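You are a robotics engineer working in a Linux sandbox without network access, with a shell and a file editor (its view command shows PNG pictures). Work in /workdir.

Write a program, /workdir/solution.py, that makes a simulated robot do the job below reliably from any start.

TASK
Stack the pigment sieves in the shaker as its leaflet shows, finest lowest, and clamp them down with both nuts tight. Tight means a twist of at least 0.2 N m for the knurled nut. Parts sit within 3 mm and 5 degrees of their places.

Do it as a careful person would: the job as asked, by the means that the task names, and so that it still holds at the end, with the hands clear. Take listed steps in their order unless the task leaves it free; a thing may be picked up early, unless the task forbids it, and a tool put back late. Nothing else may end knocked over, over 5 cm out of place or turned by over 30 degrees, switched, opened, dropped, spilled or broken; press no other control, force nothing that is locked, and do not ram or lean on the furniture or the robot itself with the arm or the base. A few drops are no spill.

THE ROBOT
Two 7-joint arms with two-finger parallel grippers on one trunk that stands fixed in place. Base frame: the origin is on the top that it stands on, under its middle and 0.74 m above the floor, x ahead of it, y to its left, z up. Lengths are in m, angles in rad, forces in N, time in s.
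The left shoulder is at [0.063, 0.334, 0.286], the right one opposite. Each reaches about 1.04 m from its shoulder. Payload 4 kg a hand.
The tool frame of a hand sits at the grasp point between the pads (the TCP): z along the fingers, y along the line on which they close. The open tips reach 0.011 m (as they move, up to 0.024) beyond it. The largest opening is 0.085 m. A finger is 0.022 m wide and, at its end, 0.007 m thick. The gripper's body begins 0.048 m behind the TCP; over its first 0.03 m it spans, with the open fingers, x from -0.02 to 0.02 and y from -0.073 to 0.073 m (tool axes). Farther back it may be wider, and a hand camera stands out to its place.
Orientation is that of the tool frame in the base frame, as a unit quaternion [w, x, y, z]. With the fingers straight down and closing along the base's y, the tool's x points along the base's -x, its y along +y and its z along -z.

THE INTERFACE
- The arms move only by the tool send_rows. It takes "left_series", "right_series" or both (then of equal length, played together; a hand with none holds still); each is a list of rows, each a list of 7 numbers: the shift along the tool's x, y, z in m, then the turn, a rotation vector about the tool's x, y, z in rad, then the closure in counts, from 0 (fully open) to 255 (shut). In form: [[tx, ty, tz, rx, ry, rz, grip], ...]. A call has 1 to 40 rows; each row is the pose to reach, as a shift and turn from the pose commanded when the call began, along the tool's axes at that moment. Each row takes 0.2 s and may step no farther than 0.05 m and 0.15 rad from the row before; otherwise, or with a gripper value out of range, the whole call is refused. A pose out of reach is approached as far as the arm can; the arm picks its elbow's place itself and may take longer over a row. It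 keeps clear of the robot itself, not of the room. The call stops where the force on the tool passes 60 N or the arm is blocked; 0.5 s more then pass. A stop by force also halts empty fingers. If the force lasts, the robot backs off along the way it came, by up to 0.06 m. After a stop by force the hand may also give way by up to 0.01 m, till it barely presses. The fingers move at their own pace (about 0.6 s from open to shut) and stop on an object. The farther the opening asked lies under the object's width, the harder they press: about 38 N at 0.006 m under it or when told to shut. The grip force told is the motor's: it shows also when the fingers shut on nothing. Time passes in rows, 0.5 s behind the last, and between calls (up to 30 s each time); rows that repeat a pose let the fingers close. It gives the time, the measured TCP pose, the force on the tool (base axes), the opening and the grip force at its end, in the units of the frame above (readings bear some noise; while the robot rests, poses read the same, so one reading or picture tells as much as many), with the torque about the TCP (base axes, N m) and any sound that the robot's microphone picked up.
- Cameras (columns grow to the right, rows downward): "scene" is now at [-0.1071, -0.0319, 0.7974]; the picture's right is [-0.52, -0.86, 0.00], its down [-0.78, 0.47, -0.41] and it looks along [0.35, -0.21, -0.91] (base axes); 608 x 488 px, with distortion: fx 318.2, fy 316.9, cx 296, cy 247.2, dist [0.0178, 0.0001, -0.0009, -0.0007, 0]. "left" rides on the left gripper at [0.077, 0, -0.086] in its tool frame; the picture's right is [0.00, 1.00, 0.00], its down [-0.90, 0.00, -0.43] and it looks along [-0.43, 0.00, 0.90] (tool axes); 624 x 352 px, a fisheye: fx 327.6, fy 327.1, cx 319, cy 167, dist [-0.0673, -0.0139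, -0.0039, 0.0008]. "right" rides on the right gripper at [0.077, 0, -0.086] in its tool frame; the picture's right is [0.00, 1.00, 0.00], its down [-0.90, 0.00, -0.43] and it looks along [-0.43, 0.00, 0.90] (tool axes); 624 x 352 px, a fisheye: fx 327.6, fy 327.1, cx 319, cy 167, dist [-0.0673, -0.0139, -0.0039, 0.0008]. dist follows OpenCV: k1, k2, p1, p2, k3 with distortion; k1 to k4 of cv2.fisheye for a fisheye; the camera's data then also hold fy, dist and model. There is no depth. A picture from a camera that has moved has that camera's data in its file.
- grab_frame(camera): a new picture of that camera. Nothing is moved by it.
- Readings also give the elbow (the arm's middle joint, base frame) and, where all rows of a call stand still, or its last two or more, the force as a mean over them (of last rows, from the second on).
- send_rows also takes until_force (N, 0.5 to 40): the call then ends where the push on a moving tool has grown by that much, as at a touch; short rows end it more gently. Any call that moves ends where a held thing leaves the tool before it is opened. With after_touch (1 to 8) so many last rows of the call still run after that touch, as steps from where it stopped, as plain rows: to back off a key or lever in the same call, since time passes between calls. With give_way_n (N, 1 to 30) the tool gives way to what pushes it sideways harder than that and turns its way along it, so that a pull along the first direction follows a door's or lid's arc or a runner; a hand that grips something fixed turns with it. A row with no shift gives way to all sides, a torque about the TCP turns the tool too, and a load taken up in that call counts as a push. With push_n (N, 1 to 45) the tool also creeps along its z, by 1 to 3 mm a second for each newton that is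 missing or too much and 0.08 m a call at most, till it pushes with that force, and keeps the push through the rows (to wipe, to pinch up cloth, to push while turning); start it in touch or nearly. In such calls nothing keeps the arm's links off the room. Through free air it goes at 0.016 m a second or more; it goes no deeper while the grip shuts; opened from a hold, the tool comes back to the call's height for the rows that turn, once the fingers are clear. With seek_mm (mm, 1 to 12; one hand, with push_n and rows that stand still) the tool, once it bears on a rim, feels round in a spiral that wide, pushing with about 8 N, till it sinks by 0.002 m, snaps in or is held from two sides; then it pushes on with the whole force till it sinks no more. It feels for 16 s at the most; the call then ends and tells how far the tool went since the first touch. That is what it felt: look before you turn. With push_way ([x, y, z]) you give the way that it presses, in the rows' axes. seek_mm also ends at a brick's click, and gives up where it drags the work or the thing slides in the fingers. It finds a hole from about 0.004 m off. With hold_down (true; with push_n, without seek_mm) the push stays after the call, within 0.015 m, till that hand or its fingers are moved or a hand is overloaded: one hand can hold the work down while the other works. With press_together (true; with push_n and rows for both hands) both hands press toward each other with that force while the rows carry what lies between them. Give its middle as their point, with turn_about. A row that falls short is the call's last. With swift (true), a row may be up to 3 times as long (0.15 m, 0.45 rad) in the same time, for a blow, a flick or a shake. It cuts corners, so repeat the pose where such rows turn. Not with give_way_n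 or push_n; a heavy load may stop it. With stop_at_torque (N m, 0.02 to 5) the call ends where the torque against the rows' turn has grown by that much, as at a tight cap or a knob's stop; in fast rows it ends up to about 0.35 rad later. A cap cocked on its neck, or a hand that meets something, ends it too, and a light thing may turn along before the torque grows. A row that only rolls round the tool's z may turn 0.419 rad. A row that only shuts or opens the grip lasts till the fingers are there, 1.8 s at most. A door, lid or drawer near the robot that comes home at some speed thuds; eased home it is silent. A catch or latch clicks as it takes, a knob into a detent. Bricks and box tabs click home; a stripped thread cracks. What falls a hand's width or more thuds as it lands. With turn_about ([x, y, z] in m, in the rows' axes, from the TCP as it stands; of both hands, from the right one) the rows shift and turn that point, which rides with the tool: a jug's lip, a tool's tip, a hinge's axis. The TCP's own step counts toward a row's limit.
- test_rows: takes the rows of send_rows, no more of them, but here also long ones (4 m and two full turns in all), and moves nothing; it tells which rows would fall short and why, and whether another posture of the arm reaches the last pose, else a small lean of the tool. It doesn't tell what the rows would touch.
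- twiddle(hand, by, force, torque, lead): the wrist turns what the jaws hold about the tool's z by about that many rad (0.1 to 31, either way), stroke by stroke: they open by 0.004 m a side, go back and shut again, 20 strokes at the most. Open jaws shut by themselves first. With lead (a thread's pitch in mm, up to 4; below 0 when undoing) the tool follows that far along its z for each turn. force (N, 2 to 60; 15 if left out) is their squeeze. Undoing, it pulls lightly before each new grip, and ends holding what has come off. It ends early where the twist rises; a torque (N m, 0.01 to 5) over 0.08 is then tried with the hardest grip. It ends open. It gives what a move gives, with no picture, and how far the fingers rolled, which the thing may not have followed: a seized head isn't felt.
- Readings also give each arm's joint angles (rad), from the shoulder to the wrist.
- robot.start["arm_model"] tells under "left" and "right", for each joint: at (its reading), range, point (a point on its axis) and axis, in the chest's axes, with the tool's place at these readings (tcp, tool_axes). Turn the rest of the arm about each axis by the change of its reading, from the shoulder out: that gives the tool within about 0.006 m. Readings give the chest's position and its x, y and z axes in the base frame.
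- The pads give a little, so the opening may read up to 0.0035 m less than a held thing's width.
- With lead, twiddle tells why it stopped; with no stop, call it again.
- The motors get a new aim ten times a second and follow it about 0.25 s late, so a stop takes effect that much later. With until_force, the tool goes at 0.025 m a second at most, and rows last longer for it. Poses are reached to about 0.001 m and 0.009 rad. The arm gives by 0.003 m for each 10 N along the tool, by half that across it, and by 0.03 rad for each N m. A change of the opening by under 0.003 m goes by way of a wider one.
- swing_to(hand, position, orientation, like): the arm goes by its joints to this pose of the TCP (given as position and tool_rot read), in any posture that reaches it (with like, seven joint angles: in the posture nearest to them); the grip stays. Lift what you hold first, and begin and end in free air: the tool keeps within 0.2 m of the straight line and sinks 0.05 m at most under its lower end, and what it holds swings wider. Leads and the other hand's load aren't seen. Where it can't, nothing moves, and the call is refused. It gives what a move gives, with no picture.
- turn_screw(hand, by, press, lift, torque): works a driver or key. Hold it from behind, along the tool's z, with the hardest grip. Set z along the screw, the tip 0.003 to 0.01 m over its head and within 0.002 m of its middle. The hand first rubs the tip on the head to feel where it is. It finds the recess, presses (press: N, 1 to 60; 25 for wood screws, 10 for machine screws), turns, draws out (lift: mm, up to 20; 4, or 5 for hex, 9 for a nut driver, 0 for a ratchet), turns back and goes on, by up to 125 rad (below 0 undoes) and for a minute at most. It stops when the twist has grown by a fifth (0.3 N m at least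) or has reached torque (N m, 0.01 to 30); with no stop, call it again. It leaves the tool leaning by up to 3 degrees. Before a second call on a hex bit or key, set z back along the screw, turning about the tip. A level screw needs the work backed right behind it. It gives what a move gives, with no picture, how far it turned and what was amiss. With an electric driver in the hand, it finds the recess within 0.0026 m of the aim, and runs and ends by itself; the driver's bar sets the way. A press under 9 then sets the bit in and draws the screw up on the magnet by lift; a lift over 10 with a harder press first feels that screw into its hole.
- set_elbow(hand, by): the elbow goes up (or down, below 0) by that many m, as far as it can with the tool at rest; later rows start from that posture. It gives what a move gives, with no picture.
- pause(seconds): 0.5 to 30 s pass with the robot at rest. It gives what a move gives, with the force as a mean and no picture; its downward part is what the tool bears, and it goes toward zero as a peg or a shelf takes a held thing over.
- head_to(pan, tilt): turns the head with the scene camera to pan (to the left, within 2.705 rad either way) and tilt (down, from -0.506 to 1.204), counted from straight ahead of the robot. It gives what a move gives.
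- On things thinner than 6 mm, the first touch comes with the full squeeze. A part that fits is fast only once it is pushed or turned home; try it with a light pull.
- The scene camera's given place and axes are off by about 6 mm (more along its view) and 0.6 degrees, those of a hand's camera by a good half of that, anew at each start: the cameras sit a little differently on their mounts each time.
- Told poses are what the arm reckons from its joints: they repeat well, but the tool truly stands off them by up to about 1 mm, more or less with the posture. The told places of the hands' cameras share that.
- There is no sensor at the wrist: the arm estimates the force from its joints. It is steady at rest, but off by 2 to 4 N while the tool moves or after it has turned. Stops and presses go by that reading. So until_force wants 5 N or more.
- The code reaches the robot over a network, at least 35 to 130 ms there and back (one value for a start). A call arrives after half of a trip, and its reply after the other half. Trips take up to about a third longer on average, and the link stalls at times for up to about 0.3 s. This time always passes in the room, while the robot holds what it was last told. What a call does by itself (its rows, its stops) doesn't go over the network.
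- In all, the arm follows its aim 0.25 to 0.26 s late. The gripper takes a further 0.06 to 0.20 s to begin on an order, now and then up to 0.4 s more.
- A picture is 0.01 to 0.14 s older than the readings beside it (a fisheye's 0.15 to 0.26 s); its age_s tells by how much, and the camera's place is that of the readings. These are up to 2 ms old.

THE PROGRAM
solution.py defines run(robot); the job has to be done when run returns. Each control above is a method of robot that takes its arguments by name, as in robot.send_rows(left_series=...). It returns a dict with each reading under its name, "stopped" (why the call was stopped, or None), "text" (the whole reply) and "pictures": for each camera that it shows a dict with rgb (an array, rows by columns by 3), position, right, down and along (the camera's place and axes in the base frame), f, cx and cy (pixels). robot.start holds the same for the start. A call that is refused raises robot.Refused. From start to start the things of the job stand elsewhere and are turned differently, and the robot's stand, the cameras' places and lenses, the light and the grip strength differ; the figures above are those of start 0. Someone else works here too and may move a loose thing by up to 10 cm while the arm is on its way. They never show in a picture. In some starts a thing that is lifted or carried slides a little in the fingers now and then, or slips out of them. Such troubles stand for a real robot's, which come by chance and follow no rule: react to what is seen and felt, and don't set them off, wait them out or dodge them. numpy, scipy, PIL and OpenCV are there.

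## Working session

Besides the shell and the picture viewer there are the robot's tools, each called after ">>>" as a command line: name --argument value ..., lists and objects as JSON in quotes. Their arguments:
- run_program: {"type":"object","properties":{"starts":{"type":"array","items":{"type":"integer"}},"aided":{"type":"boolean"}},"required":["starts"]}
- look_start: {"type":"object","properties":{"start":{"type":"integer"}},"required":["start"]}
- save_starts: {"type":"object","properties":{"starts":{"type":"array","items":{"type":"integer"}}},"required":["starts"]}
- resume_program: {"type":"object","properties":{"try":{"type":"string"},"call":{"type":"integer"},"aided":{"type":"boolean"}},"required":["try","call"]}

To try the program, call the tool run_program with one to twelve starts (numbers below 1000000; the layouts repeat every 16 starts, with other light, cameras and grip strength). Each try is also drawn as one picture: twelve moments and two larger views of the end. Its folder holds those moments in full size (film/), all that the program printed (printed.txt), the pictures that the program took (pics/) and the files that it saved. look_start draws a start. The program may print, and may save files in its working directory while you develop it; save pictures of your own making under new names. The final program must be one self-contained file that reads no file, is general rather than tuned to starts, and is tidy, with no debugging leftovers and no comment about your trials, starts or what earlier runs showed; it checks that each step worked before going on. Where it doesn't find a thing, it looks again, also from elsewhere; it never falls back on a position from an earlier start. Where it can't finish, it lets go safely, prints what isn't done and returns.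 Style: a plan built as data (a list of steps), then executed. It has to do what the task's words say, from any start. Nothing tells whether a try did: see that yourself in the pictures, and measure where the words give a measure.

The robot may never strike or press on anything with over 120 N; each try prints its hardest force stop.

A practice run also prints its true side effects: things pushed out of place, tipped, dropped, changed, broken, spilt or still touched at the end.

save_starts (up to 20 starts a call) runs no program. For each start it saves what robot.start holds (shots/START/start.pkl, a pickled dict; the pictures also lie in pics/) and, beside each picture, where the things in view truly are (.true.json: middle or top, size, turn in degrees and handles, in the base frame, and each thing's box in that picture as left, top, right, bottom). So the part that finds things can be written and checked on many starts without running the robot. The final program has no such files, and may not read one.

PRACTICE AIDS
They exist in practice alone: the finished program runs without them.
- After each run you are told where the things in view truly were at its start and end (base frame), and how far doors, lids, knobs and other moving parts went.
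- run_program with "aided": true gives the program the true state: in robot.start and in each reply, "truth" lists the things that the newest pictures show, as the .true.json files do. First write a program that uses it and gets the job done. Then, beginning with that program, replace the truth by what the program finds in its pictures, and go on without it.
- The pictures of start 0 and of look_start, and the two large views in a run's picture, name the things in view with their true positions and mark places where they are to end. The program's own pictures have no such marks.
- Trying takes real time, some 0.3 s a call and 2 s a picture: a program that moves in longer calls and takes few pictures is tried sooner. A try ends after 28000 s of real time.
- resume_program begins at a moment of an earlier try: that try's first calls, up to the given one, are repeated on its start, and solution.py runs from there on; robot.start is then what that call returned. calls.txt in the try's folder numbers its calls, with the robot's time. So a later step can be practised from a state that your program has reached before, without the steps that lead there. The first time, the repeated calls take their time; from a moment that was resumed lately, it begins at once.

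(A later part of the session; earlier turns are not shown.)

```bash
cd /workdir/dev && ls; cat mk.sh; wc -l p*.py; cat p1_geo.py p2_vis.py
```

```text
ba0.py
ba1.py
bak1
bak2
crop.py
cv.py
ed.py
ev.py
gr.py
ins.py
kin.py
lg.sh
lib0.py
m0.npy
m0b.npy
mk.sh
mont.py
p1_geo.py
p2_vis.py
p3_arm.py
p4_bench.py
p5_job.py
q3.py
ref.pkl
sl.sh
st.py
t1.py
t10.py
t11.py
t12.py
t13.py
t14.py
t15.py
t16.py
t17.py
t18.py
t19.py
t2.py
t20.py
t21.py
t22.py
t3.py
t4.py
t5.py
t6.py
t7.py
t8.py
t8r.py
t9.py
tw.py
vis0.py
vt.py
wrap.py
x1.py
x_cfg.py
x_drop.py
x_notw.py
x_probe.py
x_tq.py
#!/bin/bash
cd /workdir/dev; cat p1_geo.py p2_vis.py p3_arm.py p4_bench.py p5_job.py "$@" > ../solution.py; python3 -c "
import sys;sys.path.insert(0,'/workdir');sys.dont_write_bytecode=True;import solution"; wc ../solution.py
  212 p1_geo.py
  334 p2_vis.py
  137 p3_arm.py
  120 p4_bench.py
  451 p5_job.py
 1254 total
"""Stack the pigment sieves in their shaker and clamp them down with the two knurled nuts.

The order is the leaflet's: catch pan, the sieves from the finest to the coarsest, cover, clamp
bar, nuts. One hand does the work. Its camera finds each part by fitting the part's known outline
to the edges in a picture; it does so right before each grasp, in the hand, and after letting go.

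Lengths are in m and angles in rad. A pose is a 4 x 4 matrix in the base frame.
"""
from collections import namedtuple
from dataclasses import dataclass
from itertools import dropwhile, product

import cv2
import numpy as np
from scipy.spatial.transform import Rotation

MM = 0.001
DEG = np.pi / 180
UP = np.array([0.0, 0.0, 1.0])


# ---------------------------------------------------------------------------------- poses

def pose(position=(0, 0, 0), turn=(0, 0, 0)):
    """The pose with this position and rotation vector."""
    matrix = np.eye(4)
    matrix[:3, :3] = Rotation.from_rotvec(turn).as_matrix()
    matrix[:3, 3] = position
    return matrix


def apply(matrix, points):
    return np.asarray(points, float) @ matrix[:3, :3].T + matrix[:3, 3]


def moved_to(matrix, position):
    return pose(np.asarray(position) - matrix[:3, 3]) @ matrix


def raised(matrix, by):
    return pose(by * UP) @ matrix


def at_height(matrix, z):
    return raised(matrix, z - matrix[2, 3])


def heading(angle):
    return np.array([np.cos(angle), np.sin(angle), 0.0])


def bearing(vector):
    return np.arctan2(vector[1], vector[0])


def wrapped(angle, period=2 * np.pi):
    return (angle + period / 2) % period - period / 2


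def tilt_of(matrix):
    return np.arccos(np.clip(matrix[2, 2], -1, 1))


def turn_of(matrix):
    return Rotation.from_matrix(matrix[:3, :3]).as_rotvec()


def apart(a, b):
    """The distance between two poses as seen from above."""
    return norm(a[:2, 3] - b[:2, 3])


inverse = np.linalg.inv
norm = np.linalg.norm


class Prism(namedtuple("Prism", "z0 z1 r hx hy x y", defaults=(0, 0, 0, 0, 0))):
    """An upright solid from z0 to z1: the rectangle of half sides hx, hy at x, y, grown by r."""

    def loop(self, z):
        """Points round the solid at this height."""
        count = 48 if self.r else 4
        angles = (np.arange(count) + 0.5) * 2 * np.pi / count
        c, s = np.cos(angles), np.sin(angles)
        return np.column_stack([self.x + self.hx * np.sign(c) + self.r * c,
                                self.y + self.hy * np.sign(s) + self.r * s, np.full(count, z)])

    def corners(self):
        return np.vstack([self.loop(self.z0), self.loop(self.z1)])

    def filling(self):
        """Points throughout the solid, no more than 8 mm apart."""
        corners = self.corners()
        ticks = [np.linspace(a, b, 2 + int((b - a) / 0.008)) for a, b in zip(corners.min(0), corners.max(0))]
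        grid = np.stack(np.meshgrid(*ticks), -1).reshape(-1, 3)
        return np.vstack([corners, grid[self.distance(grid) < 2 * MM]])

    def bevelled(self, across, down):
        """Two solids whose hull is this one with its upper and lower edges taken off."""
        return [self._replace(z0=self.z0 + down, z1=self.z1 - down), self._replace(r=self.r - across)]

    def distance(self, points):
        """How far the points are from the solid; negative inside it."""
        q = np.abs(points[..., :2] - [self.x, self.y]) - [self.hx, self.hy]
        side = norm(np.maximum(q, 0), axis=-1) + np.minimum(q.max(-1), 0) - self.r
        end = np.maximum(self.z0 - points[..., 2], points[..., 2] - self.z1)
        return np.hypot(np.maximum(side, 0), np.maximum(end, 0)) + np.minimum(np.maximum(side, end), 0)


# ---------------------------------------------------------------------------------- the kit

BOARD_Z = 0.009             # top of the board on which the kit lies
POST_X = 0.060              # the posts stand this far from the shaker's middle
POST_TOP = 0.1695
PITCH = 1.25 * MM           # of the posts' thread
NUT_TRAVEL = 6.5 * MM       # from the top of its post down to the bar

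# A colour: a measure made of the logarithms of red, green and blue that is higher on the thing
# than beside it, and the drop of that measure which counts as a clear edge.
COLOURS = {
    "dark": (lambda r, g, b: -np.exp((r + g) / 4), 0.07),
    "steel": (lambda r, g, b: b - r + 0.6 * np.exp(r), 0.06),
    "blue": (lambda r, g, b: 1 - np.exp(np.maximum(r, g) - b), 0.18),
    "green": (lambda r, g, b: 1 - np.exp(0.7 * r + 0.3 * b - g), 0.12),
    "yellow": (lambda r, g, b: 1 - np.exp(b - np.minimum(r, g)), 0.14),
    "red": (lambda r, g, b: 1 - np.exp(g - r), 0.14),
}
PURITY = {"blue": 0.22, "green": 0.17, "yellow": 0.28, "red": 0.25}    # the least measure on the thing itself

# An edge that shows in pictures: the "hull" round some solids, the nearer "mouth" of one, or the
# "window" that can be seen through from the top of the first to the bottom of the last.
Edge = namedtuple("Edge", "form colour solids")


class Shape(namedtuple("Shape", "kind solids edges")):
    def heights(self, place):
        """The heights of the shape's corners at this pose."""
        return apply(place, np.vstack([solid.corners() for solid in self.solids]))[:, 2]


WALL, FOOT = Prism(0.007, 0.034, 0.0379), Prism(0, 0.007, 0.0345)
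BORE, MESH = Prism(0.008, 0.034, 0.036), Prism(0.008, 0.008, 0.031)
PLATE = Prism(0, 0.012, 0.003, hx=0.077, hy=0.047)
SEAT = Prism(0.012, 0.018, 0.041)
POSTS = [Prism(0.012, POST_TOP, 0.004, x=x) for x in (-POST_X, POST_X)]
FLANGE, KNOB = Prism(0.007, 0.0093, 0.0378), Prism(0.0093, 0.034, 0.007)
BEAM = Prism(0.0006, 0.0074, hx=0.075, hy=0.014)
KNURL, COLLAR, THREAD = Prism(0.005, 0.015, 0.0127), Prism(0, 0.005, 0.0076), Prism(0, 0.015, 0.004)

SHAKER = Shape("shaker", [PLATE, SEAT, *POSTS], [Edge("hull", "dark", PLATE.bevelled(0.003, 0.0022))])
PAN = Shape("ring", [WALL, FOOT], [Edge("mouth", "steel", [WALL])])
COVER = Shape("cover", [FLANGE, KNOB, FOOT], [Edge("mouth", "steel", [FLANGE])])
BAR = Shape("bar", [BEAM], [Edge("hull", "dark", [BEAM])])
NUT = Shape("nut", [KNURL, COLLAR], [Edge("hull", "yellow", [*KNURL.bevelled(1.2 * MM, 1.2 * MM), COLLAR]),
                                     Edge("mouth", "dark", [THREAD])])


def sieve(colour):
    edges = [Edge("hull", colour, [WALL, FOOT]), Edge("window", colour, [BORE, MESH])]
    return Shape("ring", [WALL, FOOT], edges)


@dataclass(eq=False)
class Part:
    """A part of the kit. Its frame is at the middle of its underside, with its front toward -y."""

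    name: str
    shape: Shape
    seat: tuple = (0, 0, 0)     # its place in the shaker's frame
    entry: float = 0            # how far it sinks into that place from where it could first catch


BASE = Part("shaker", SHAKER)
RINGS = [Part("catch pan", PAN, (0, 0, 0.012), 0.006),
         Part("125 um sieve", sieve("blue"), (0, 0, 0.038), 0.008),
         Part("250 um sieve", sieve("green"), (0, 0, 0.064), 0.008),
         Part("500 um sieve", sieve("yellow"), (0, 0, 0.090), 0.008),
         Part("1000 um sieve", sieve("red"), (0, 0, 0.116), 0.008)]
LID = Part("cover", COVER, (0, 0, 0.143), 0.007)
CLAMP = Part("clamp bar", BAR, (0, 0, 0.153), 0.024)
NUTS = [Part("first nut", NUT, (-POST_X, 0, 0.1675), 0.002), Part("second nut", NUT, (POST_X, 0, 0.1675), 0.002)]
STACK = [*RINGS, LID, CLAMP]


# ---------------------------------------------------------------------------------- the hand

# The outline of the open finger pads in the tool frame.
PADS = Shape("pads", [], [Edge("hull", "dark", [Prism(-0.022, 0.0105, hx=0.0097, hy=0.00415, x=-0.0009, y=y)])
                          for y in (-0.04665, 0.04665)])

# The gripper's body, its camera, the box opposite to it and the wrist, in the tool frame.
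HAND_BODY = [Prism(-0.31, -0.07, 0.042), Prism(-0.13, -0.072, hx=0.03, hy=0.021, x=0.067),
             Prism(-0.125, -0.085, hx=0.013, hy=0.02, x=-0.045), Prism(-0.22, -0.14, hx=0.066, hy=0.047, x=0.019)]


def finger_tip(opening):
    """How far the finger tips reach beyond the TCP."""
    return 0.024 - 0.057 * (1 - np.sqrt(1 - (opening / 0.114 - 0.094) ** 2))


def finger_solids(opening):
    """Pads, finger ends and linkages in the tool frame."""
    tip, inner = finger_tip(opening), opening / 2

    def pair(z0, z1, hx, y0, y1):
        return [Prism(z0, z1, hx=hx, hy=(y1 - y0) / 2, y=side * (y0 + y1) / 2) for side in (-1, 1)]

    return (pair(tip - 0.038, tip, 0.011, inner, inner + 0.0075)
            + pair(tip - 0.038, tip - 0.007, 0.007, inner + 0.0075, inner + 0.015)
            + pair(-0.07, tip - 0.038, 0.010, inner + 0.004, inner + 0.018)
            + pair(-0.09, tip - 0.040, 0.008, inner + 0.018, inner + 0.035)
            + pair(-0.09, tip - 0.058, 0.014, inner + 0.004, max(0.062, inner + 0.032)))


# ---------------------------------------------------------------------------------- seeing

class Camera:
    """What is learnt about the hand's camera: how it sits on its mount, and its colour balance."""

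    def __init__(self):
        self.mount = None       # its pose in a frame at the TCP that has the camera's told axes
        self.gains = None

    def balanced(self, rgb, fingers):
        """The picture with the colour cast taken out; the black fingers serve as the grey card."""
        rgb = rgb.astype(np.float32) / 255
        if self.gains is None:
            level = cv2.GaussianBlur(rgb.sum(2), (0, 0), 2)[fingers]
            low, high = np.percentile(level, [10, 40])
            grey = rgb[fingers][(level >= low) & (level <= high)].mean(0)
            light = ((grey + 0.055) / 1.055) ** 2.4
            self.gains = ((light.mean() / light) ** (1 / 2.4)).astype(np.float32)
        return (rgb + 0.055) * self.gains


class View:
    """A picture of the hand's fisheye camera, with the geometry to measure in it."""

    def __init__(self, picture, hand, opening, camera):
        self.picture, self.hand, self.camera = picture, hand, camera
        axes = np.column_stack([picture["right"], picture["down"], picture["along"]])
        self.told = pose(hand[:3, 3], Rotation.from_matrix(axes).as_rotvec())
        if camera.mount is None:
            camera.mount = pose(apply(inverse(self.told), picture["position"]))
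        self.size = picture["rgb"].shape[:2]
        self.fingers = [apply(hand, solid.corners()) for solid in finger_solids(opening)]
        rgb = camera.balanced(picture["rgb"], self.covered(self.fingers))
        self.logs = np.log(cv2.GaussianBlur(rgb, (0, 0), 0.6))
        self.measures = {}

    @property
    def eye(self):
        return self.told @ self.camera.mount

    def measure(self, colour):
        if colour not in self.measures:
            self.measures[colour] = COLOURS[colour][0](*np.moveaxis(self.logs, 2, 0))
        return self.measures[colour]

    def project(self, points, eye=None):
        local = apply(inverse(self.eye if eye is None else eye), points)
        radius = np.hypot(local[..., 0], local[..., 1]) + 1e-12
        angle = np.minimum(np.arctan2(radius, local[..., 2]), 1.4)
        scale = angle * np.polyval([*self.picture["dist"][::-1], 1], angle ** 2) / radius
        focal = np.array([self.picture["f"], self.picture["fy"]])
        return local[..., :2] * scale[..., None] * focal + [self.picture["cx"], self.picture["cy"]]

    def hull(self, points, spacing=3.0):
        """Points along the outline of a convex body, about `spacing` pixels apart."""
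        local = apply(inverse(self.eye), points)
        flat = local[:, :2] / np.maximum(local[:, 2:], 0.005)
        loop = points[cv2.convexHull(1000 * flat.astype(np.float32), returnPoints=False).ravel()]
        loop = np.vstack([loop, loop[:1]])
        run = np.r_[0, np.cumsum(norm(np.diff(self.project(loop), axis=0), axis=1))]
        steps = np.linspace(0, run[-1], int(np.clip(run[-1] / spacing, 16, 200)), endpoint=False)
        return np.column_stack([np.interp(steps, run, loop[:, i]) for i in range(3)])

    def covered(self, bodies, margin=0):
        """A mask of the pixels that these convex bodies cover."""
        mask = np.zeros(self.size, np.uint8)
        for points in bodies:
            cv2.fillPoly(mask, [np.round(self.project(self.hull(points))).astype(np.int32)], 1)
        return cv2.dilate(mask, np.ones((2 * margin + 1,) * 2, np.uint8)) > 0

    def clear(self, bodies=()):
        """A mask of the pixels in which neither the fingers nor these bodies are in the way."""
        rows, columns = np.indices(self.size)
        mask = np.hypot(columns - self.picture["cx"], rows - self.picture["cy"]) < 0.92 * self.picture["f"]
        mask[:3] = mask[-3:] = mask[:, :3] = mask[:, -3:] = False
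        return (mask & ~self.covered([*self.fingers, *bodies], 3)).astype(np.float32)


def sample(image, pixels):
    """The image's values at these (column, row) places; 0 outside it."""
    grid = pixels.astype(np.float32).reshape(-1, pixels.shape[-2], 2)
    values = cv2.remap(image, grid, None, cv2.INTER_LINEAR)
    return values.reshape(pixels.shape[:-1] + image.shape[2:])


# The visible share of an edge: points in the part's frame, their pixels, and their normals away from the colour.
Trace = namedtuple("Trace", "number colour points pixels normals share")


def traces(view, shape, place, clear):
    """The visible edges of a shape at this pose."""
    found = []
    for number, (form, colour, solids) in enumerate(shape.edges):
        ends = [apply(place, solids[0].loop(solids[0].z1)), apply(place, solids[-1].loop(solids[-1].z0))]
        near, far = sorted(ends, key=lambda loop: norm(loop.mean(0) - view.eye[:3, 3]))
        whole = apply(place, np.vstack([solid.corners() for solid in solids]))
        points = view.hull(whole if form == "hull" else near)
        pixels = view.project(points)
        along = np.roll(pixels, -1, 0) - np.roll(pixels, 1, 0)
        normals = along[:, ::-1] * [1, -1] / (norm(along, axis=1, keepdims=True) + 1e-9)
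        keep = sample(clear, pixels) > 0.99
        if form == "window":
            beyond = view.project(view.hull(far)).astype(np.float32)
            keep &= [cv2.pointPolygonTest(beyond, tuple(pixel), False) > 0 for pixel in pixels]
            normals = -normals
        points = apply(inverse(place), points)
        found.append(Trace(number, colour, points[keep], pixels[keep], normals[keep], keep.mean()))
    return found


def edge_strength(view, trace, pixels, reach):
    """From 0 to 1 for each point: how clearly the colour ends there."""
    image, step = view.measure(trace.colour), reach * trace.normals
    drop = sample(image, pixels - step) - sample(image, pixels + step)
    return np.tanh(np.maximum(drop, 0) / COLOURS[trace.colour][1] / 2)


def sweep(view, shape, place, changes, clear, reach=1.5):
    """Of the poses `change @ place`, the one whose edges are clearest."""
    places = np.asarray(changes) @ place
    scores = np.zeros(len(places))
    for trace in traces(view, shape, place, clear):
        if len(trace.points):
            points = trace.points @ places[:, :3, :3].transpose(0, 2, 1) + places[:, None, :3, 3]
            pixels = view.project(points)
            seen = sample(clear, pixels)
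            scores += (seen * edge_strength(view, trace, pixels, reach) + 0.25 * (1 - seen)).sum(1)
    return places[scores.argmax()]


def shifts(first, second, counts=(8, 8)):
    """Poses that shift over a grid with these two steps."""
    i, j = np.mgrid[-counts[0]:counts[0] + 1, -counts[1]:counts[1] + 1].reshape(2, -1, 1)
    changes = np.tile(np.eye(4), (len(i), 1, 1))
    changes[:, :3, 3] = i * np.asarray(first) + j * np.asarray(second)
    return changes


def edge_offsets(view, trace, reach):
    """How many pixels beyond each point the edge in the picture lies, and how clear it is."""
    steps = np.arange(-reach - 1.5, reach + 1.6, 0.5)
    across = trace.pixels[:, None] + steps[:, None] * trace.normals[:, None]
    along = (trace.normals[:, ::-1] * [1, -1])[:, None]
    profile = np.mean([sample(view.measure(trace.colour), across + k * along) for k in (-1, 0, 1)], 0)
    drop, steps = profile[:, :-4] - profile[:, 4:], steps[3:-3]
    before, middle, after = drop[:, :-2], drop[:, 1:-1], drop[:, 2:]
    peaks = np.where((middle > before) & (middle >= after), middle, 0)
    best = np.arange(len(peaks)), (peaks * np.exp(-0.5 * (steps / reach) ** 2)).argmax(1)
    bend = np.maximum(2 * middle[best] - before[best] - after[best], 1e-6)
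    offsets = steps[best[1]] + np.clip(0.25 * (after[best] - before[best]) / bend, -0.25, 0.25)
    return offsets, np.clip(3 * peaks[best] / COLOURS[trace.colour][1] - 0.5, 0, 1)


class Target:
    """A shape whose pose is sought. It may be off its first guess by about `slack`: three shifts
    and three turns in `frame`. `sights` are views, each with the mask in which it can be seen."""

    def __init__(self, shape, guess, slack, sights, frame=None):
        self.shape, self.guess, self.sights = shape, guess, sights
        self.frame = pose(guess[:3, 3]) if frame is None else frame
        self.slack = np.r_[slack, 0.3, 0.3]     # the last two: pixels by which blur swells each edge
        self.change = np.zeros(8)

    def place(self, extra=0):
        change = self.change + extra
        return self.frame @ pose(change[:3], change[3:6]) @ inverse(self.frame) @ self.guess

    def edges(self, reach):
        for view, clear in self.sights:
            for trace in traces(view, self.shape, self.place(), clear):
                if len(trace.points):
                    offsets, weights = edge_offsets(view, trace, reach)
                    yield view, trace, offsets - self.change[6 + trace.number], weights

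    def agreement(self):
        """The share of the expected edges that the pictures do show, all sides counting alike."""
        edges = list(self.edges(3))
        if sum(trace.share for _, trace, _, _ in edges) < (0.1 if self.shape is SHAKER else 0.3):
            return 0.0
        shown = np.concatenate([weights * (np.abs(offsets) < 1.3) for _, _, offsets, weights in edges])
        normals = np.vstack([trace.normals for _, trace, _, _ in edges])
        sides = np.round(bearing(normals.T) / (45 * DEG)).astype(int) % 8
        return np.average(shown, weights=1 / np.maximum(np.bincount(sides)[sides], 10))


def fit(targets, reaches=(5, 3, 2, 2), camera=None):
    """Move the targets until their edges lie on those in the pictures; with `camera`, its mount too."""
    mount_slack = np.repeat([4 * MM, 0.5 * DEG], 3) if camera else np.zeros(6)
    slack = np.concatenate([target.slack for target in targets] + [mount_slack])
    nudge = 1e-5
    for reach in reaches:
        rows, misses, trust = [], [], []
        for index, target in enumerate(targets):
            place = target.place()
            nudged = [target.place(step) for step in nudge * np.eye(8)[:6]]
            for view, trace, offsets, weights in target.edges(reach):
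                def slope(pixels):
                    return ((pixels - trace.pixels) * trace.normals).sum(1) / nudge

                block = np.zeros((len(slack), len(offsets)))
                block[8 * index:8 * index + 6] = [slope(view.project(apply(p, trace.points))) for p in nudged]
                block[8 * index + 6 + trace.number] = 1
                if camera:
                    eyes = [view.eye @ pose(step[:3], step[3:]) for step in nudge * np.eye(6)]
                    block[-6:] = [slope(view.project(apply(place, trace.points), eye)) for eye in eyes]
                rows.append(block.T * slack)
                misses.append(offsets)
                in_shadow = apply(place, trace.points)[:, 2] < BOARD_Z + 4 * MM
                trust.append(weights * np.where(in_shadow, 0.1, 1))
        if not rows:
            return
        rows, misses, trust = np.vstack(rows), np.concatenate(misses), np.concatenate(trust)
        so_far = np.concatenate([target.change for target in targets] + [np.zeros(6)]) / np.maximum(slack, 1e-9)
        step = np.zeros(len(slack))
        for spread in np.geomspace(reach, 0.25 * reach, 5):
            weighted = rows.T * trust / (1 + ((misses - rows @ step) / spread) ** 2) ** 2
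            step = np.linalg.solve(weighted @ rows + np.eye(len(slack)), weighted @ misses - so_far)
        step *= slack
        for index, target in enumerate(targets):
            target.change += step[8 * index:8 * index + 8]
            target.change[6:] = np.clip(target.change[6:], -1.2, 1.2)
        if camera:
            camera.mount = camera.mount @ pose(step[-6:-3], step[-3:])


def proposals(view, shape, stances, middle, radius, clear, count):
    """The likeliest poses of a shape within `radius` of `middle`, from a map of the table.

    A stance is a pose at x = y = 0: one way in which the shape may rest.
    """
    cell = 2 * MM
    ticks = np.arange(-radius - 0.1, radius + 0.1, cell)
    x, y = np.meshgrid(middle[0] + ticks, middle[1] + ticks)
    colour, solid = shape.edges[0].colour, shape.solids[0]
    top = apply(stances[0], solid.corners())[:, 2].max()
    pixels = view.project(np.stack([x, y, np.full_like(x, top)], -1))
    seen = cv2.erode(sample(clear, pixels), np.ones((5, 5)))
    slopes = np.array(np.gradient(cv2.GaussianBlur(sample(view.measure(colour), pixels), (0, 0), 1.2)))
    slopes *= seen / (norm(slopes, axis=0) + COLOURS[colour][1] / 4)
    scores = []
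    for stance in stances:
        outline = apply(stance, solid.corners())[:, :2] / cell
        half = int(np.abs(outline).max()) + 5
        patch = np.zeros((2 * half + 1,) * 2, np.float32)
        cv2.fillConvexPoly(patch, cv2.convexHull(np.round(16 * (outline + half)).astype(np.int32)), 1, shift=4)
        wanted = np.array(np.gradient(cv2.GaussianBlur(patch, (0, 0), 1)))
        wanted /= norm(wanted, axis=0).sum()
        scores.append(sum(cv2.filter2D(s, -1, w) for s, w in zip(slopes, wanted)))
    which, score = np.argmax(scores, 0), np.max(scores, 0)
    score[np.hypot(x - middle[0], y - middle[1]) > radius] = 0
    peaks = np.argwhere((score == cv2.dilate(score, np.ones((13, 13)))) & (score > 0.12))
    peaks = sorted(map(tuple, peaks), key=lambda peak: -score[peak])[:count]
    return [pose([x[peak], y[peak], 0]) @ stances[which[peak]] for peak in peaks]


SLIDING = np.r_[10 * MM, 10 * MM, 0, 0, 0, 8 * DEG]
FREE = np.r_[8 * MM, 8 * MM, 8 * MM, 8 * DEG, 8 * DEG, 8 * DEG]


def pads_target(view):
    return Target(PADS, view.hand, np.zeros(6), [(view, np.ones(view.size, np.float32))])


def align_with_pads(view):
    """Shift the camera's mount until the open fingers show where they are."""
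    pads = pads_target(view)
    right, down, along = view.eye[:3, :3].T
    grid = [pose(depth * along) @ shifts(0.7 * MM * right, 0.7 * MM * down, (20, 20)) for depth in np.arange(-5, 6) * 3 * MM]
    seen = sweep(view, PADS, view.hand, np.vstack(grid), pads.sights[0][1], 2)
    view.camera.mount = inverse(view.told) @ view.hand @ inverse(seen) @ view.eye
    pads = Target(PADS, view.hand, FREE * [1, 1, 1, 0, 0, 0], pads.sights)
    fit([pads])
    view.camera.mount = inverse(view.told) @ view.hand @ inverse(pads.place()) @ view.eye


def true_to_colour(view, shape, place, clear):
    """Whether what lies within the outline has the shape's colour."""
    trace = traces(view, shape, place, clear)[0]
    if not len(trace.points):
        return False
    inside, outside = (sample(view.logs, trace.pixels + reach * trace.normals) for reach in (-2, 2))
    purity = {colour: np.percentile(COLOURS[colour][0](*inside.T), 80) for colour in PURITY}
    if trace.colour in PURITY:
        return max(purity, key=purity.get) == trace.colour and purity[trace.colour] > PURITY[trace.colour]
    return np.median(np.ptp(inside, axis=1)) < 0.18 and np.median(np.ptp(outside, axis=1)) < 0.45


def glimpses(view, shape, stances, middle, radius, clear):
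    """The poses at which a picture seems to show the shape."""
    grid = shifts([2 * MM, 0, 0], [0, 2 * MM, 0], (11, 11))
    for place in proposals(view, shape, stances, middle, radius, clear, 8 if shape is NUT else 4):
        target = Target(shape, sweep(view, shape, place, grid, clear, 2.5), SLIDING, [(view, clear)])
        fit([target], (7, 4, 3, 2))
        if target.agreement() > 0.25 and true_to_colour(view, shape, target.place(), clear):
            yield target.place()


def measure(shape, guess, sights):
    """The pose near `guess` that suits the pictures, with its agreement.

    The shape keeps the height and tilt of the guess unless the pictures clearly tell otherwise.
    """
    spin = [1, 1, 1, 1, 1, shape in (SHAKER, BAR) or abs(guess[2, 2]) < 0.5]
    level = Target(shape, guess, SLIDING * spin, sights)
    fit([level], (7, 4, 3, 2))
    agreement = level.agreement()
    if shape is not SHAKER and agreement < 0.88:
        free = Target(shape, level.place(), FREE * spin, sights)
        fit([free], (9, 7, 5, 4, 3, 2))
        rise = shape.heights(free.place()) - shape.heights(level.place())
        if free.agreement() > agreement + 0.12 and rise.max() > 4 * MM:
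            return free.agreement(), free.place()
    return agreement, level.place()


def label_turn(shape, place, sights):
    """The turn from a sieve's front to the middle of its white label, or 0 if that is not seen."""
    angles = np.arange(360) * DEG
    outward = np.column_stack([np.sin(angles), -np.cos(angles), 0 * angles]) @ place[:3, :3].T
    band = np.array([apply(place, z * UP) + WALL.r * outward for z in (0.018, 0.022, 0.026)])
    colour, paleness = shape.edges[0].colour, np.zeros(360)
    for view, clear in sights:
        outline = traces(view, shape, place, clear)[0]
        if outline.share > 0.5:
            full = np.percentile(sample(view.measure(colour), outline.pixels - 2 * outline.normals), 70)
            to_eye = view.eye[:3, 3] - band
            facing = np.maximum((to_eye * outward).sum(2) / norm(to_eye, axis=2) - 0.25, 0)
            pixels = view.project(band)
            pale = np.clip(0.5 - sample(view.measure(colour), pixels) / full, -0.3, 0.3)
            paleness += (facing * sample(clear, pixels) * pale).mean(0)
    scores = sum(np.roll(paleness, shift) for shift in range(-30, 31))
    return angles[scores.argmax()] if scores.max() > 0.3 else 0.0
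```

```bash
cd /workdir/dev && cat p3_arm.py
```

```text
# ---------------------------------------------------------------------------------- moving

class Trouble(Exception):
    """A step did not go as it should."""


FLIP = np.diag([-1.0, 1.0, -1.0, 1.0])
WIDE = 0.085                # the fingers fully open
EMPTY = 0.0015              # fingers that shut this far hold nothing
CRUISE_Z = 0.225            # at this height the empty hand clears everything on the table
WRIST = 0.3095              # from the wrist's middle to the TCP


def pointing_down(position, yaw, lean=(0, 0, 0)):
    """The tool's pose with its camera on the side opposite to `yaw`, leaning by a rotation vector."""
    return pose(position, lean) @ pose(turn=yaw * UP) @ FLIP


def pitched(tool, lean):
    """The tool turned about its closing line, its finger tips staying as low as they were."""
    tips = pose([0, 0, 0.02])
    return raised(tool @ tips @ pose(turn=[0, lean, 0]) @ inverse(tips), 0.011 * abs(np.sin(lean)))


class Arm:
    """One arm, moved along straight lines between tool poses."""

    def __init__(self, robot, side):
        self.robot, self.side = robot, side
        self.shoulder = np.add(robot.start["chest position"], robot.start["arm_model"][side]["point"][1])
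        self.camera = Camera()
        self.holding = False
        self.read(robot.start)
        self.aim = self.pose
        self.closure = self.counts(self.opening)

    @staticmethod
    def counts(opening):
        return float(np.interp(opening, [0, 0.018, 0.035, 0.052, 0.069, WIDE], [255, 200, 150, 100, 50, 0]))

    def read(self, reply):
        w, x, y, z = reply[self.side + "_tool_rot"]
        self.pose = pose(reply[self.side + "_position"], Rotation.from_quat([x, y, z, w]).as_rotvec())
        self.opening = reply[self.side + "_opening"]
        self.wound_up = abs(reply[self.side + "_joint angles"][2]) > 0.5    # the upper arm has drifted round
        if self.holding and (self.opening < EMPTY or "left the tool" in (reply.get("stopped") or "")):
            self.holding, self.aim = False, self.pose
            raise Trouble("it slipped out of the fingers")

    def call(self, control, **arguments):
        """Use a control that moves the arm, and go on from where it ends."""
        reply = getattr(self.robot, control)(**arguments)
        self.read(reply)
        self.aim = self.pose
        return reply

    def coordinates(self, tool):
        """Position, lean and yaw of a pose; the yaw is counted as the wrist can turn to it."""
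        axis = np.cross(-UP, tool[:3, 2])
        lean = axis / max(norm(axis), 1e-9) * np.arctan2(norm(axis), -tool[2, 2])
        yaw = turn_of(pose(turn=-lean) @ tool @ FLIP)[2]
        return np.r_[tool[:3, 3], lean, self.easy_yaw(tool) + wrapped(yaw - self.easy_yaw(tool))]

    def upright(self, tool):
        return pointing_down(tool[:3, 3], self.coordinates(tool)[6])

    def easy_yaw(self, tool):
        """The yaw at which the last joint is in the middle of its range."""
        return np.pi + bearing(tool[:3, 3] - self.shoulder)

    def strain(self, tool):
        return abs(self.coordinates(tool)[6] - self.easy_yaw(tool))

    def reaches(self, tool):
        span = norm(apply(tool, [0, 0, -WRIST]) - self.shoulder)
        return 0.253 < span < 0.70 and tilt_of(tool @ FLIP) < 60 * DEG and self.strain(tool) < 140 * DEG

    def blend(self, start, end, share):
        c = (1 - share) * self.coordinates(start) + share * self.coordinates(end)
        return pointing_down(c[:3], c[6], c[3:6])

    def path(self, way, stride, eased=False):
        """Poses from here along the way, no more than `stride` (and 4 rad for each m of it) apart."""
        poses = []
        for start, end in zip([self.aim, *way], way):
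            change = self.coordinates(end) - self.coordinates(start)
            length = max(norm(change[:3]), (norm(change[3:6]) + abs(change[6])) / 4)
            count = max(1, int(np.ceil(length / stride * (np.pi / 2 if eased else 1))))
            shares = np.arange(1, count + 1) / count
            poses += [self.blend(start, end, share) for share in (np.sin(shares * np.pi / 2) ** 2 if eased else shares)]
        return poses

    def send(self, poses, **options):
        """Go through these poses. True if the last was reached, False if the arm was stopped."""
        for first in range(0, len(poses), 40):
            chunk = poses[first:first + 40]
            steps = [inverse(self.aim) @ tool for tool in chunk]
            rows = [[*step[:3, 3].tolist(), *turn_of(step).tolist(), self.closure] for step in steps]
            if self.call("send_rows", **{self.side + "_series": rows}, **options)["stopped"]:
                return False
            miss = inverse(chunk[-1]) @ self.pose
            if norm(miss[:3, 3]) > 8 * MM or norm(turn_of(miss)) > 3 * DEG:
                raise Trouble("the arm fell short of its pose")
            self.aim = chunk[-1]
        self.aim = self.blend(self.aim, self.pose, 0.7)     # so that the next move makes up for the miss
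        return True

    def move(self, *way):
        """Go through free air along these poses."""
        if not self.send(self.path(way, 0.03 if self.holding else 0.036, eased=True)):
            raise Trouble("the arm was stopped on its way")

    def feel(self, goal, stride=2 * MM, force=6):
        """Creep to this pose. True if it was reached, False if something was touched before."""
        return self.send(self.path([goal], stride), until_force=force)

    def open_to(self, opening):
        self.holding = False
        self.closure = self.counts(opening)
        self.send([self.aim])

    def shut(self):
        self.holding, self.closure = False, 255
        self.send([self.aim])
        self.holding = self.opening > EMPTY

    def go_home(self):
        """Swing into the posture from which the arm works: elbow up, hand ahead of the shoulder."""
        self.call("swing_to", hand=self.side, position=[self.shoulder[0] + 0.30, self.shoulder[1], 0.30],
                  orientation=[0, 1, 0, 0], like=[0, 0, 0, 1.9, 0, 1.2, 0])

    def look(self):
        self.read(self.robot.pause(seconds=0.6))
        picture = self.robot.grab_frame(camera=self.side)["pictures"][self.side]
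        return View(picture, self.pose, min(self.opening, WIDE), self.camera)
```

```bash
cd /workdir/dev && cat p4_bench.py
```

```text
# ---------------------------------------------------------------------------------- the bench

SEEN = 0.55                 # the least agreement at which a part counts as seen


def resting(shape, turn, level):
    """The pose at x = y = 0 in which the shape, turned so, rests on this level."""
    return at_height(turn, level - shape.heights(turn).min())


def ways_to_lie(shape):
    """The turns in which a shape may lie, in groups that differ only by their yaw."""
    yaws = [pose(turn=angle * DEG * UP) for angle in np.arange(0, 180, 7.5)]
    if shape is NUT:
        on_edge = [[yaw @ pose(turn=[side * np.pi / 2, 0, 0]) for yaw in yaws[::2]] for side in (-1, 1)]
        return [[pose()], [pose(turn=[np.pi, 0, 0])], *on_edge]
    return [yaws if shape in (SHAKER, BAR) else [pose()]]


class Bench:
    """What is known of the parts: where each was last seen, and which of them are in the shaker."""

    def __init__(self):
        self.places = {}
        self.fitted = set()

    def seat(self, part):
        return self.places[BASE] @ pose(part.seat)

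    def is_seated(self, part):
        offset = inverse(self.seat(part)) @ self.places[part]
        angle = max(tilt_of(offset), abs(offset[1, 0]) if part is CLAMP else 0)
        miss = max(norm(offset[:2, 3]) / (3 * MM), abs(offset[2, 3]) / (4 * MM), angle / (4 * DEG))
        return miss < (2.5 if part in NUTS else 1)      # a nut that stays on its post is centred by it

    def is_toppled(self, part):
        return part in NUTS and tilt_of(self.places[part]) > 25 * DEG

    def is_vacant(self, spot, part):
        return all(apart(spot, place) > 0.07 for other, place in self.places.items() if other is not part)

    def highest_loose(self, part):
        """The top of the highest other part that still lies about."""
        return max((other.shape.heights(place).max() for other, place in self.places.items()
                    if other not in (BASE, part, *self.fitted)), default=BOARD_Z)

    def note(self, part, place):
        if part is BASE:
            for rider in self.fitted:
                self.places[rider] = place @ inverse(self.places[BASE]) @ self.places[rider]
        self.places[part] = place

    def sights(self, part, views, level):
        """The views, each with a mask that leaves out the part's twin and what hides the part on this level."""
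        others = [(other, apply(place, solid.corners())) for other, place in self.places.items()
                  for solid in other.shape.solids if other is not part or solid in POSTS]
        bodies = [body for other, body in others if body[:, 2].max() > level + 0.010 or other.shape is part.shape]
        sights = [(view, view.clear(bodies)) for view in views]
        if part is CLAMP:       # the dark bar does not show against the dark plate
            plate, flange = apply(self.places[BASE], PLATE.corners()), apply(self.places[LID], FLANGE.corners())
            for view, clear in sights:
                clear[view.covered([plate], 2) & ~view.covered([flange])] = 0
        return sights

    def confirm(self, part, views):
        """Measure the part anew. False if it is not about where it was."""
        place = self.places[part]
        agreement, place = measure(part.shape, place, self.sights(part, views, place[2, 3]))
        if agreement > SEEN:
            self.note(part, place)
        return agreement > SEEN

    def levels(self, part):
        """The heights on which the part may lie, the likeliest first."""
        if part is BASE:
            return [BOARD_Z]
        rests = [BOARD_Z + 0.0106] if part is CLAMP else []
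        beneath = [self.seat(CLAMP)[2, 3]] if part in NUTS else [BOARD_Z + 0.027]
        return [*rests, BOARD_Z, BOARD_Z + PLATE.z1, self.seat(part)[2, 3], *beneath, 0.0]

    def find(self, part, views, middle, radius):
        """Search the pictures for the part. Its pose, or None if they do not show it."""
        best, found = SEEN, None
        for level in self.levels(part):
            sights = self.sights(part, views, level)
            for turns in ways_to_lie(part.shape):
                stances = [resting(part.shape, turn, level) for turn in turns]
                guesses = []
                for view, clear in sights:
                    guesses += [guess for guess in glimpses(view, part.shape, stances, middle, radius, clear)
                                if all(apart(guess, other) > 3 * MM for other in guesses)]
                for guess in guesses:
                    agreement, place = measure(part.shape, guess, sights)
                    if agreement > best:
                        best, found = agreement, place
            if best > 0.75:
                break
        return found

    def calibrate(self, views):
        """Fit the camera's mount together with the sharp-edged parts and the open fingers."""
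        parts = [part for part in self.places if part not in RINGS]
        targets = [Target(part.shape, self.places[part], SLIDING, self.sights(part, views, self.places[part][2, 3]))
                   for part in parts]
        fit(targets + [pads_target(view) for view in views], (10, 7, 5, 3, 2, 2), views[0].camera)
        for part in self.places:
            self.confirm(part, views)

    def room(self, tools, opening, part, grip=None):
        """The least gap that the hand, and with `grip` the part in it, leave to all other parts."""
        points = np.vstack([apply(place, solid.filling()) for other, place in self.places.items()
                            for solid in other.shape.solids if other is not part])
        local = np.vstack([apply(inverse(tool), points) for tool in tools])
        local = local[norm(local[:, :2], axis=1) < 0.12]
        gaps = [solid.distance(local) for solid in HAND_BODY + finger_solids(opening)]
        if grip is not None:
            gaps += [solid.distance(apply(inverse(grip), local)) for solid in part.shape.solids]
        return np.min(gaps, initial=0.02)
```

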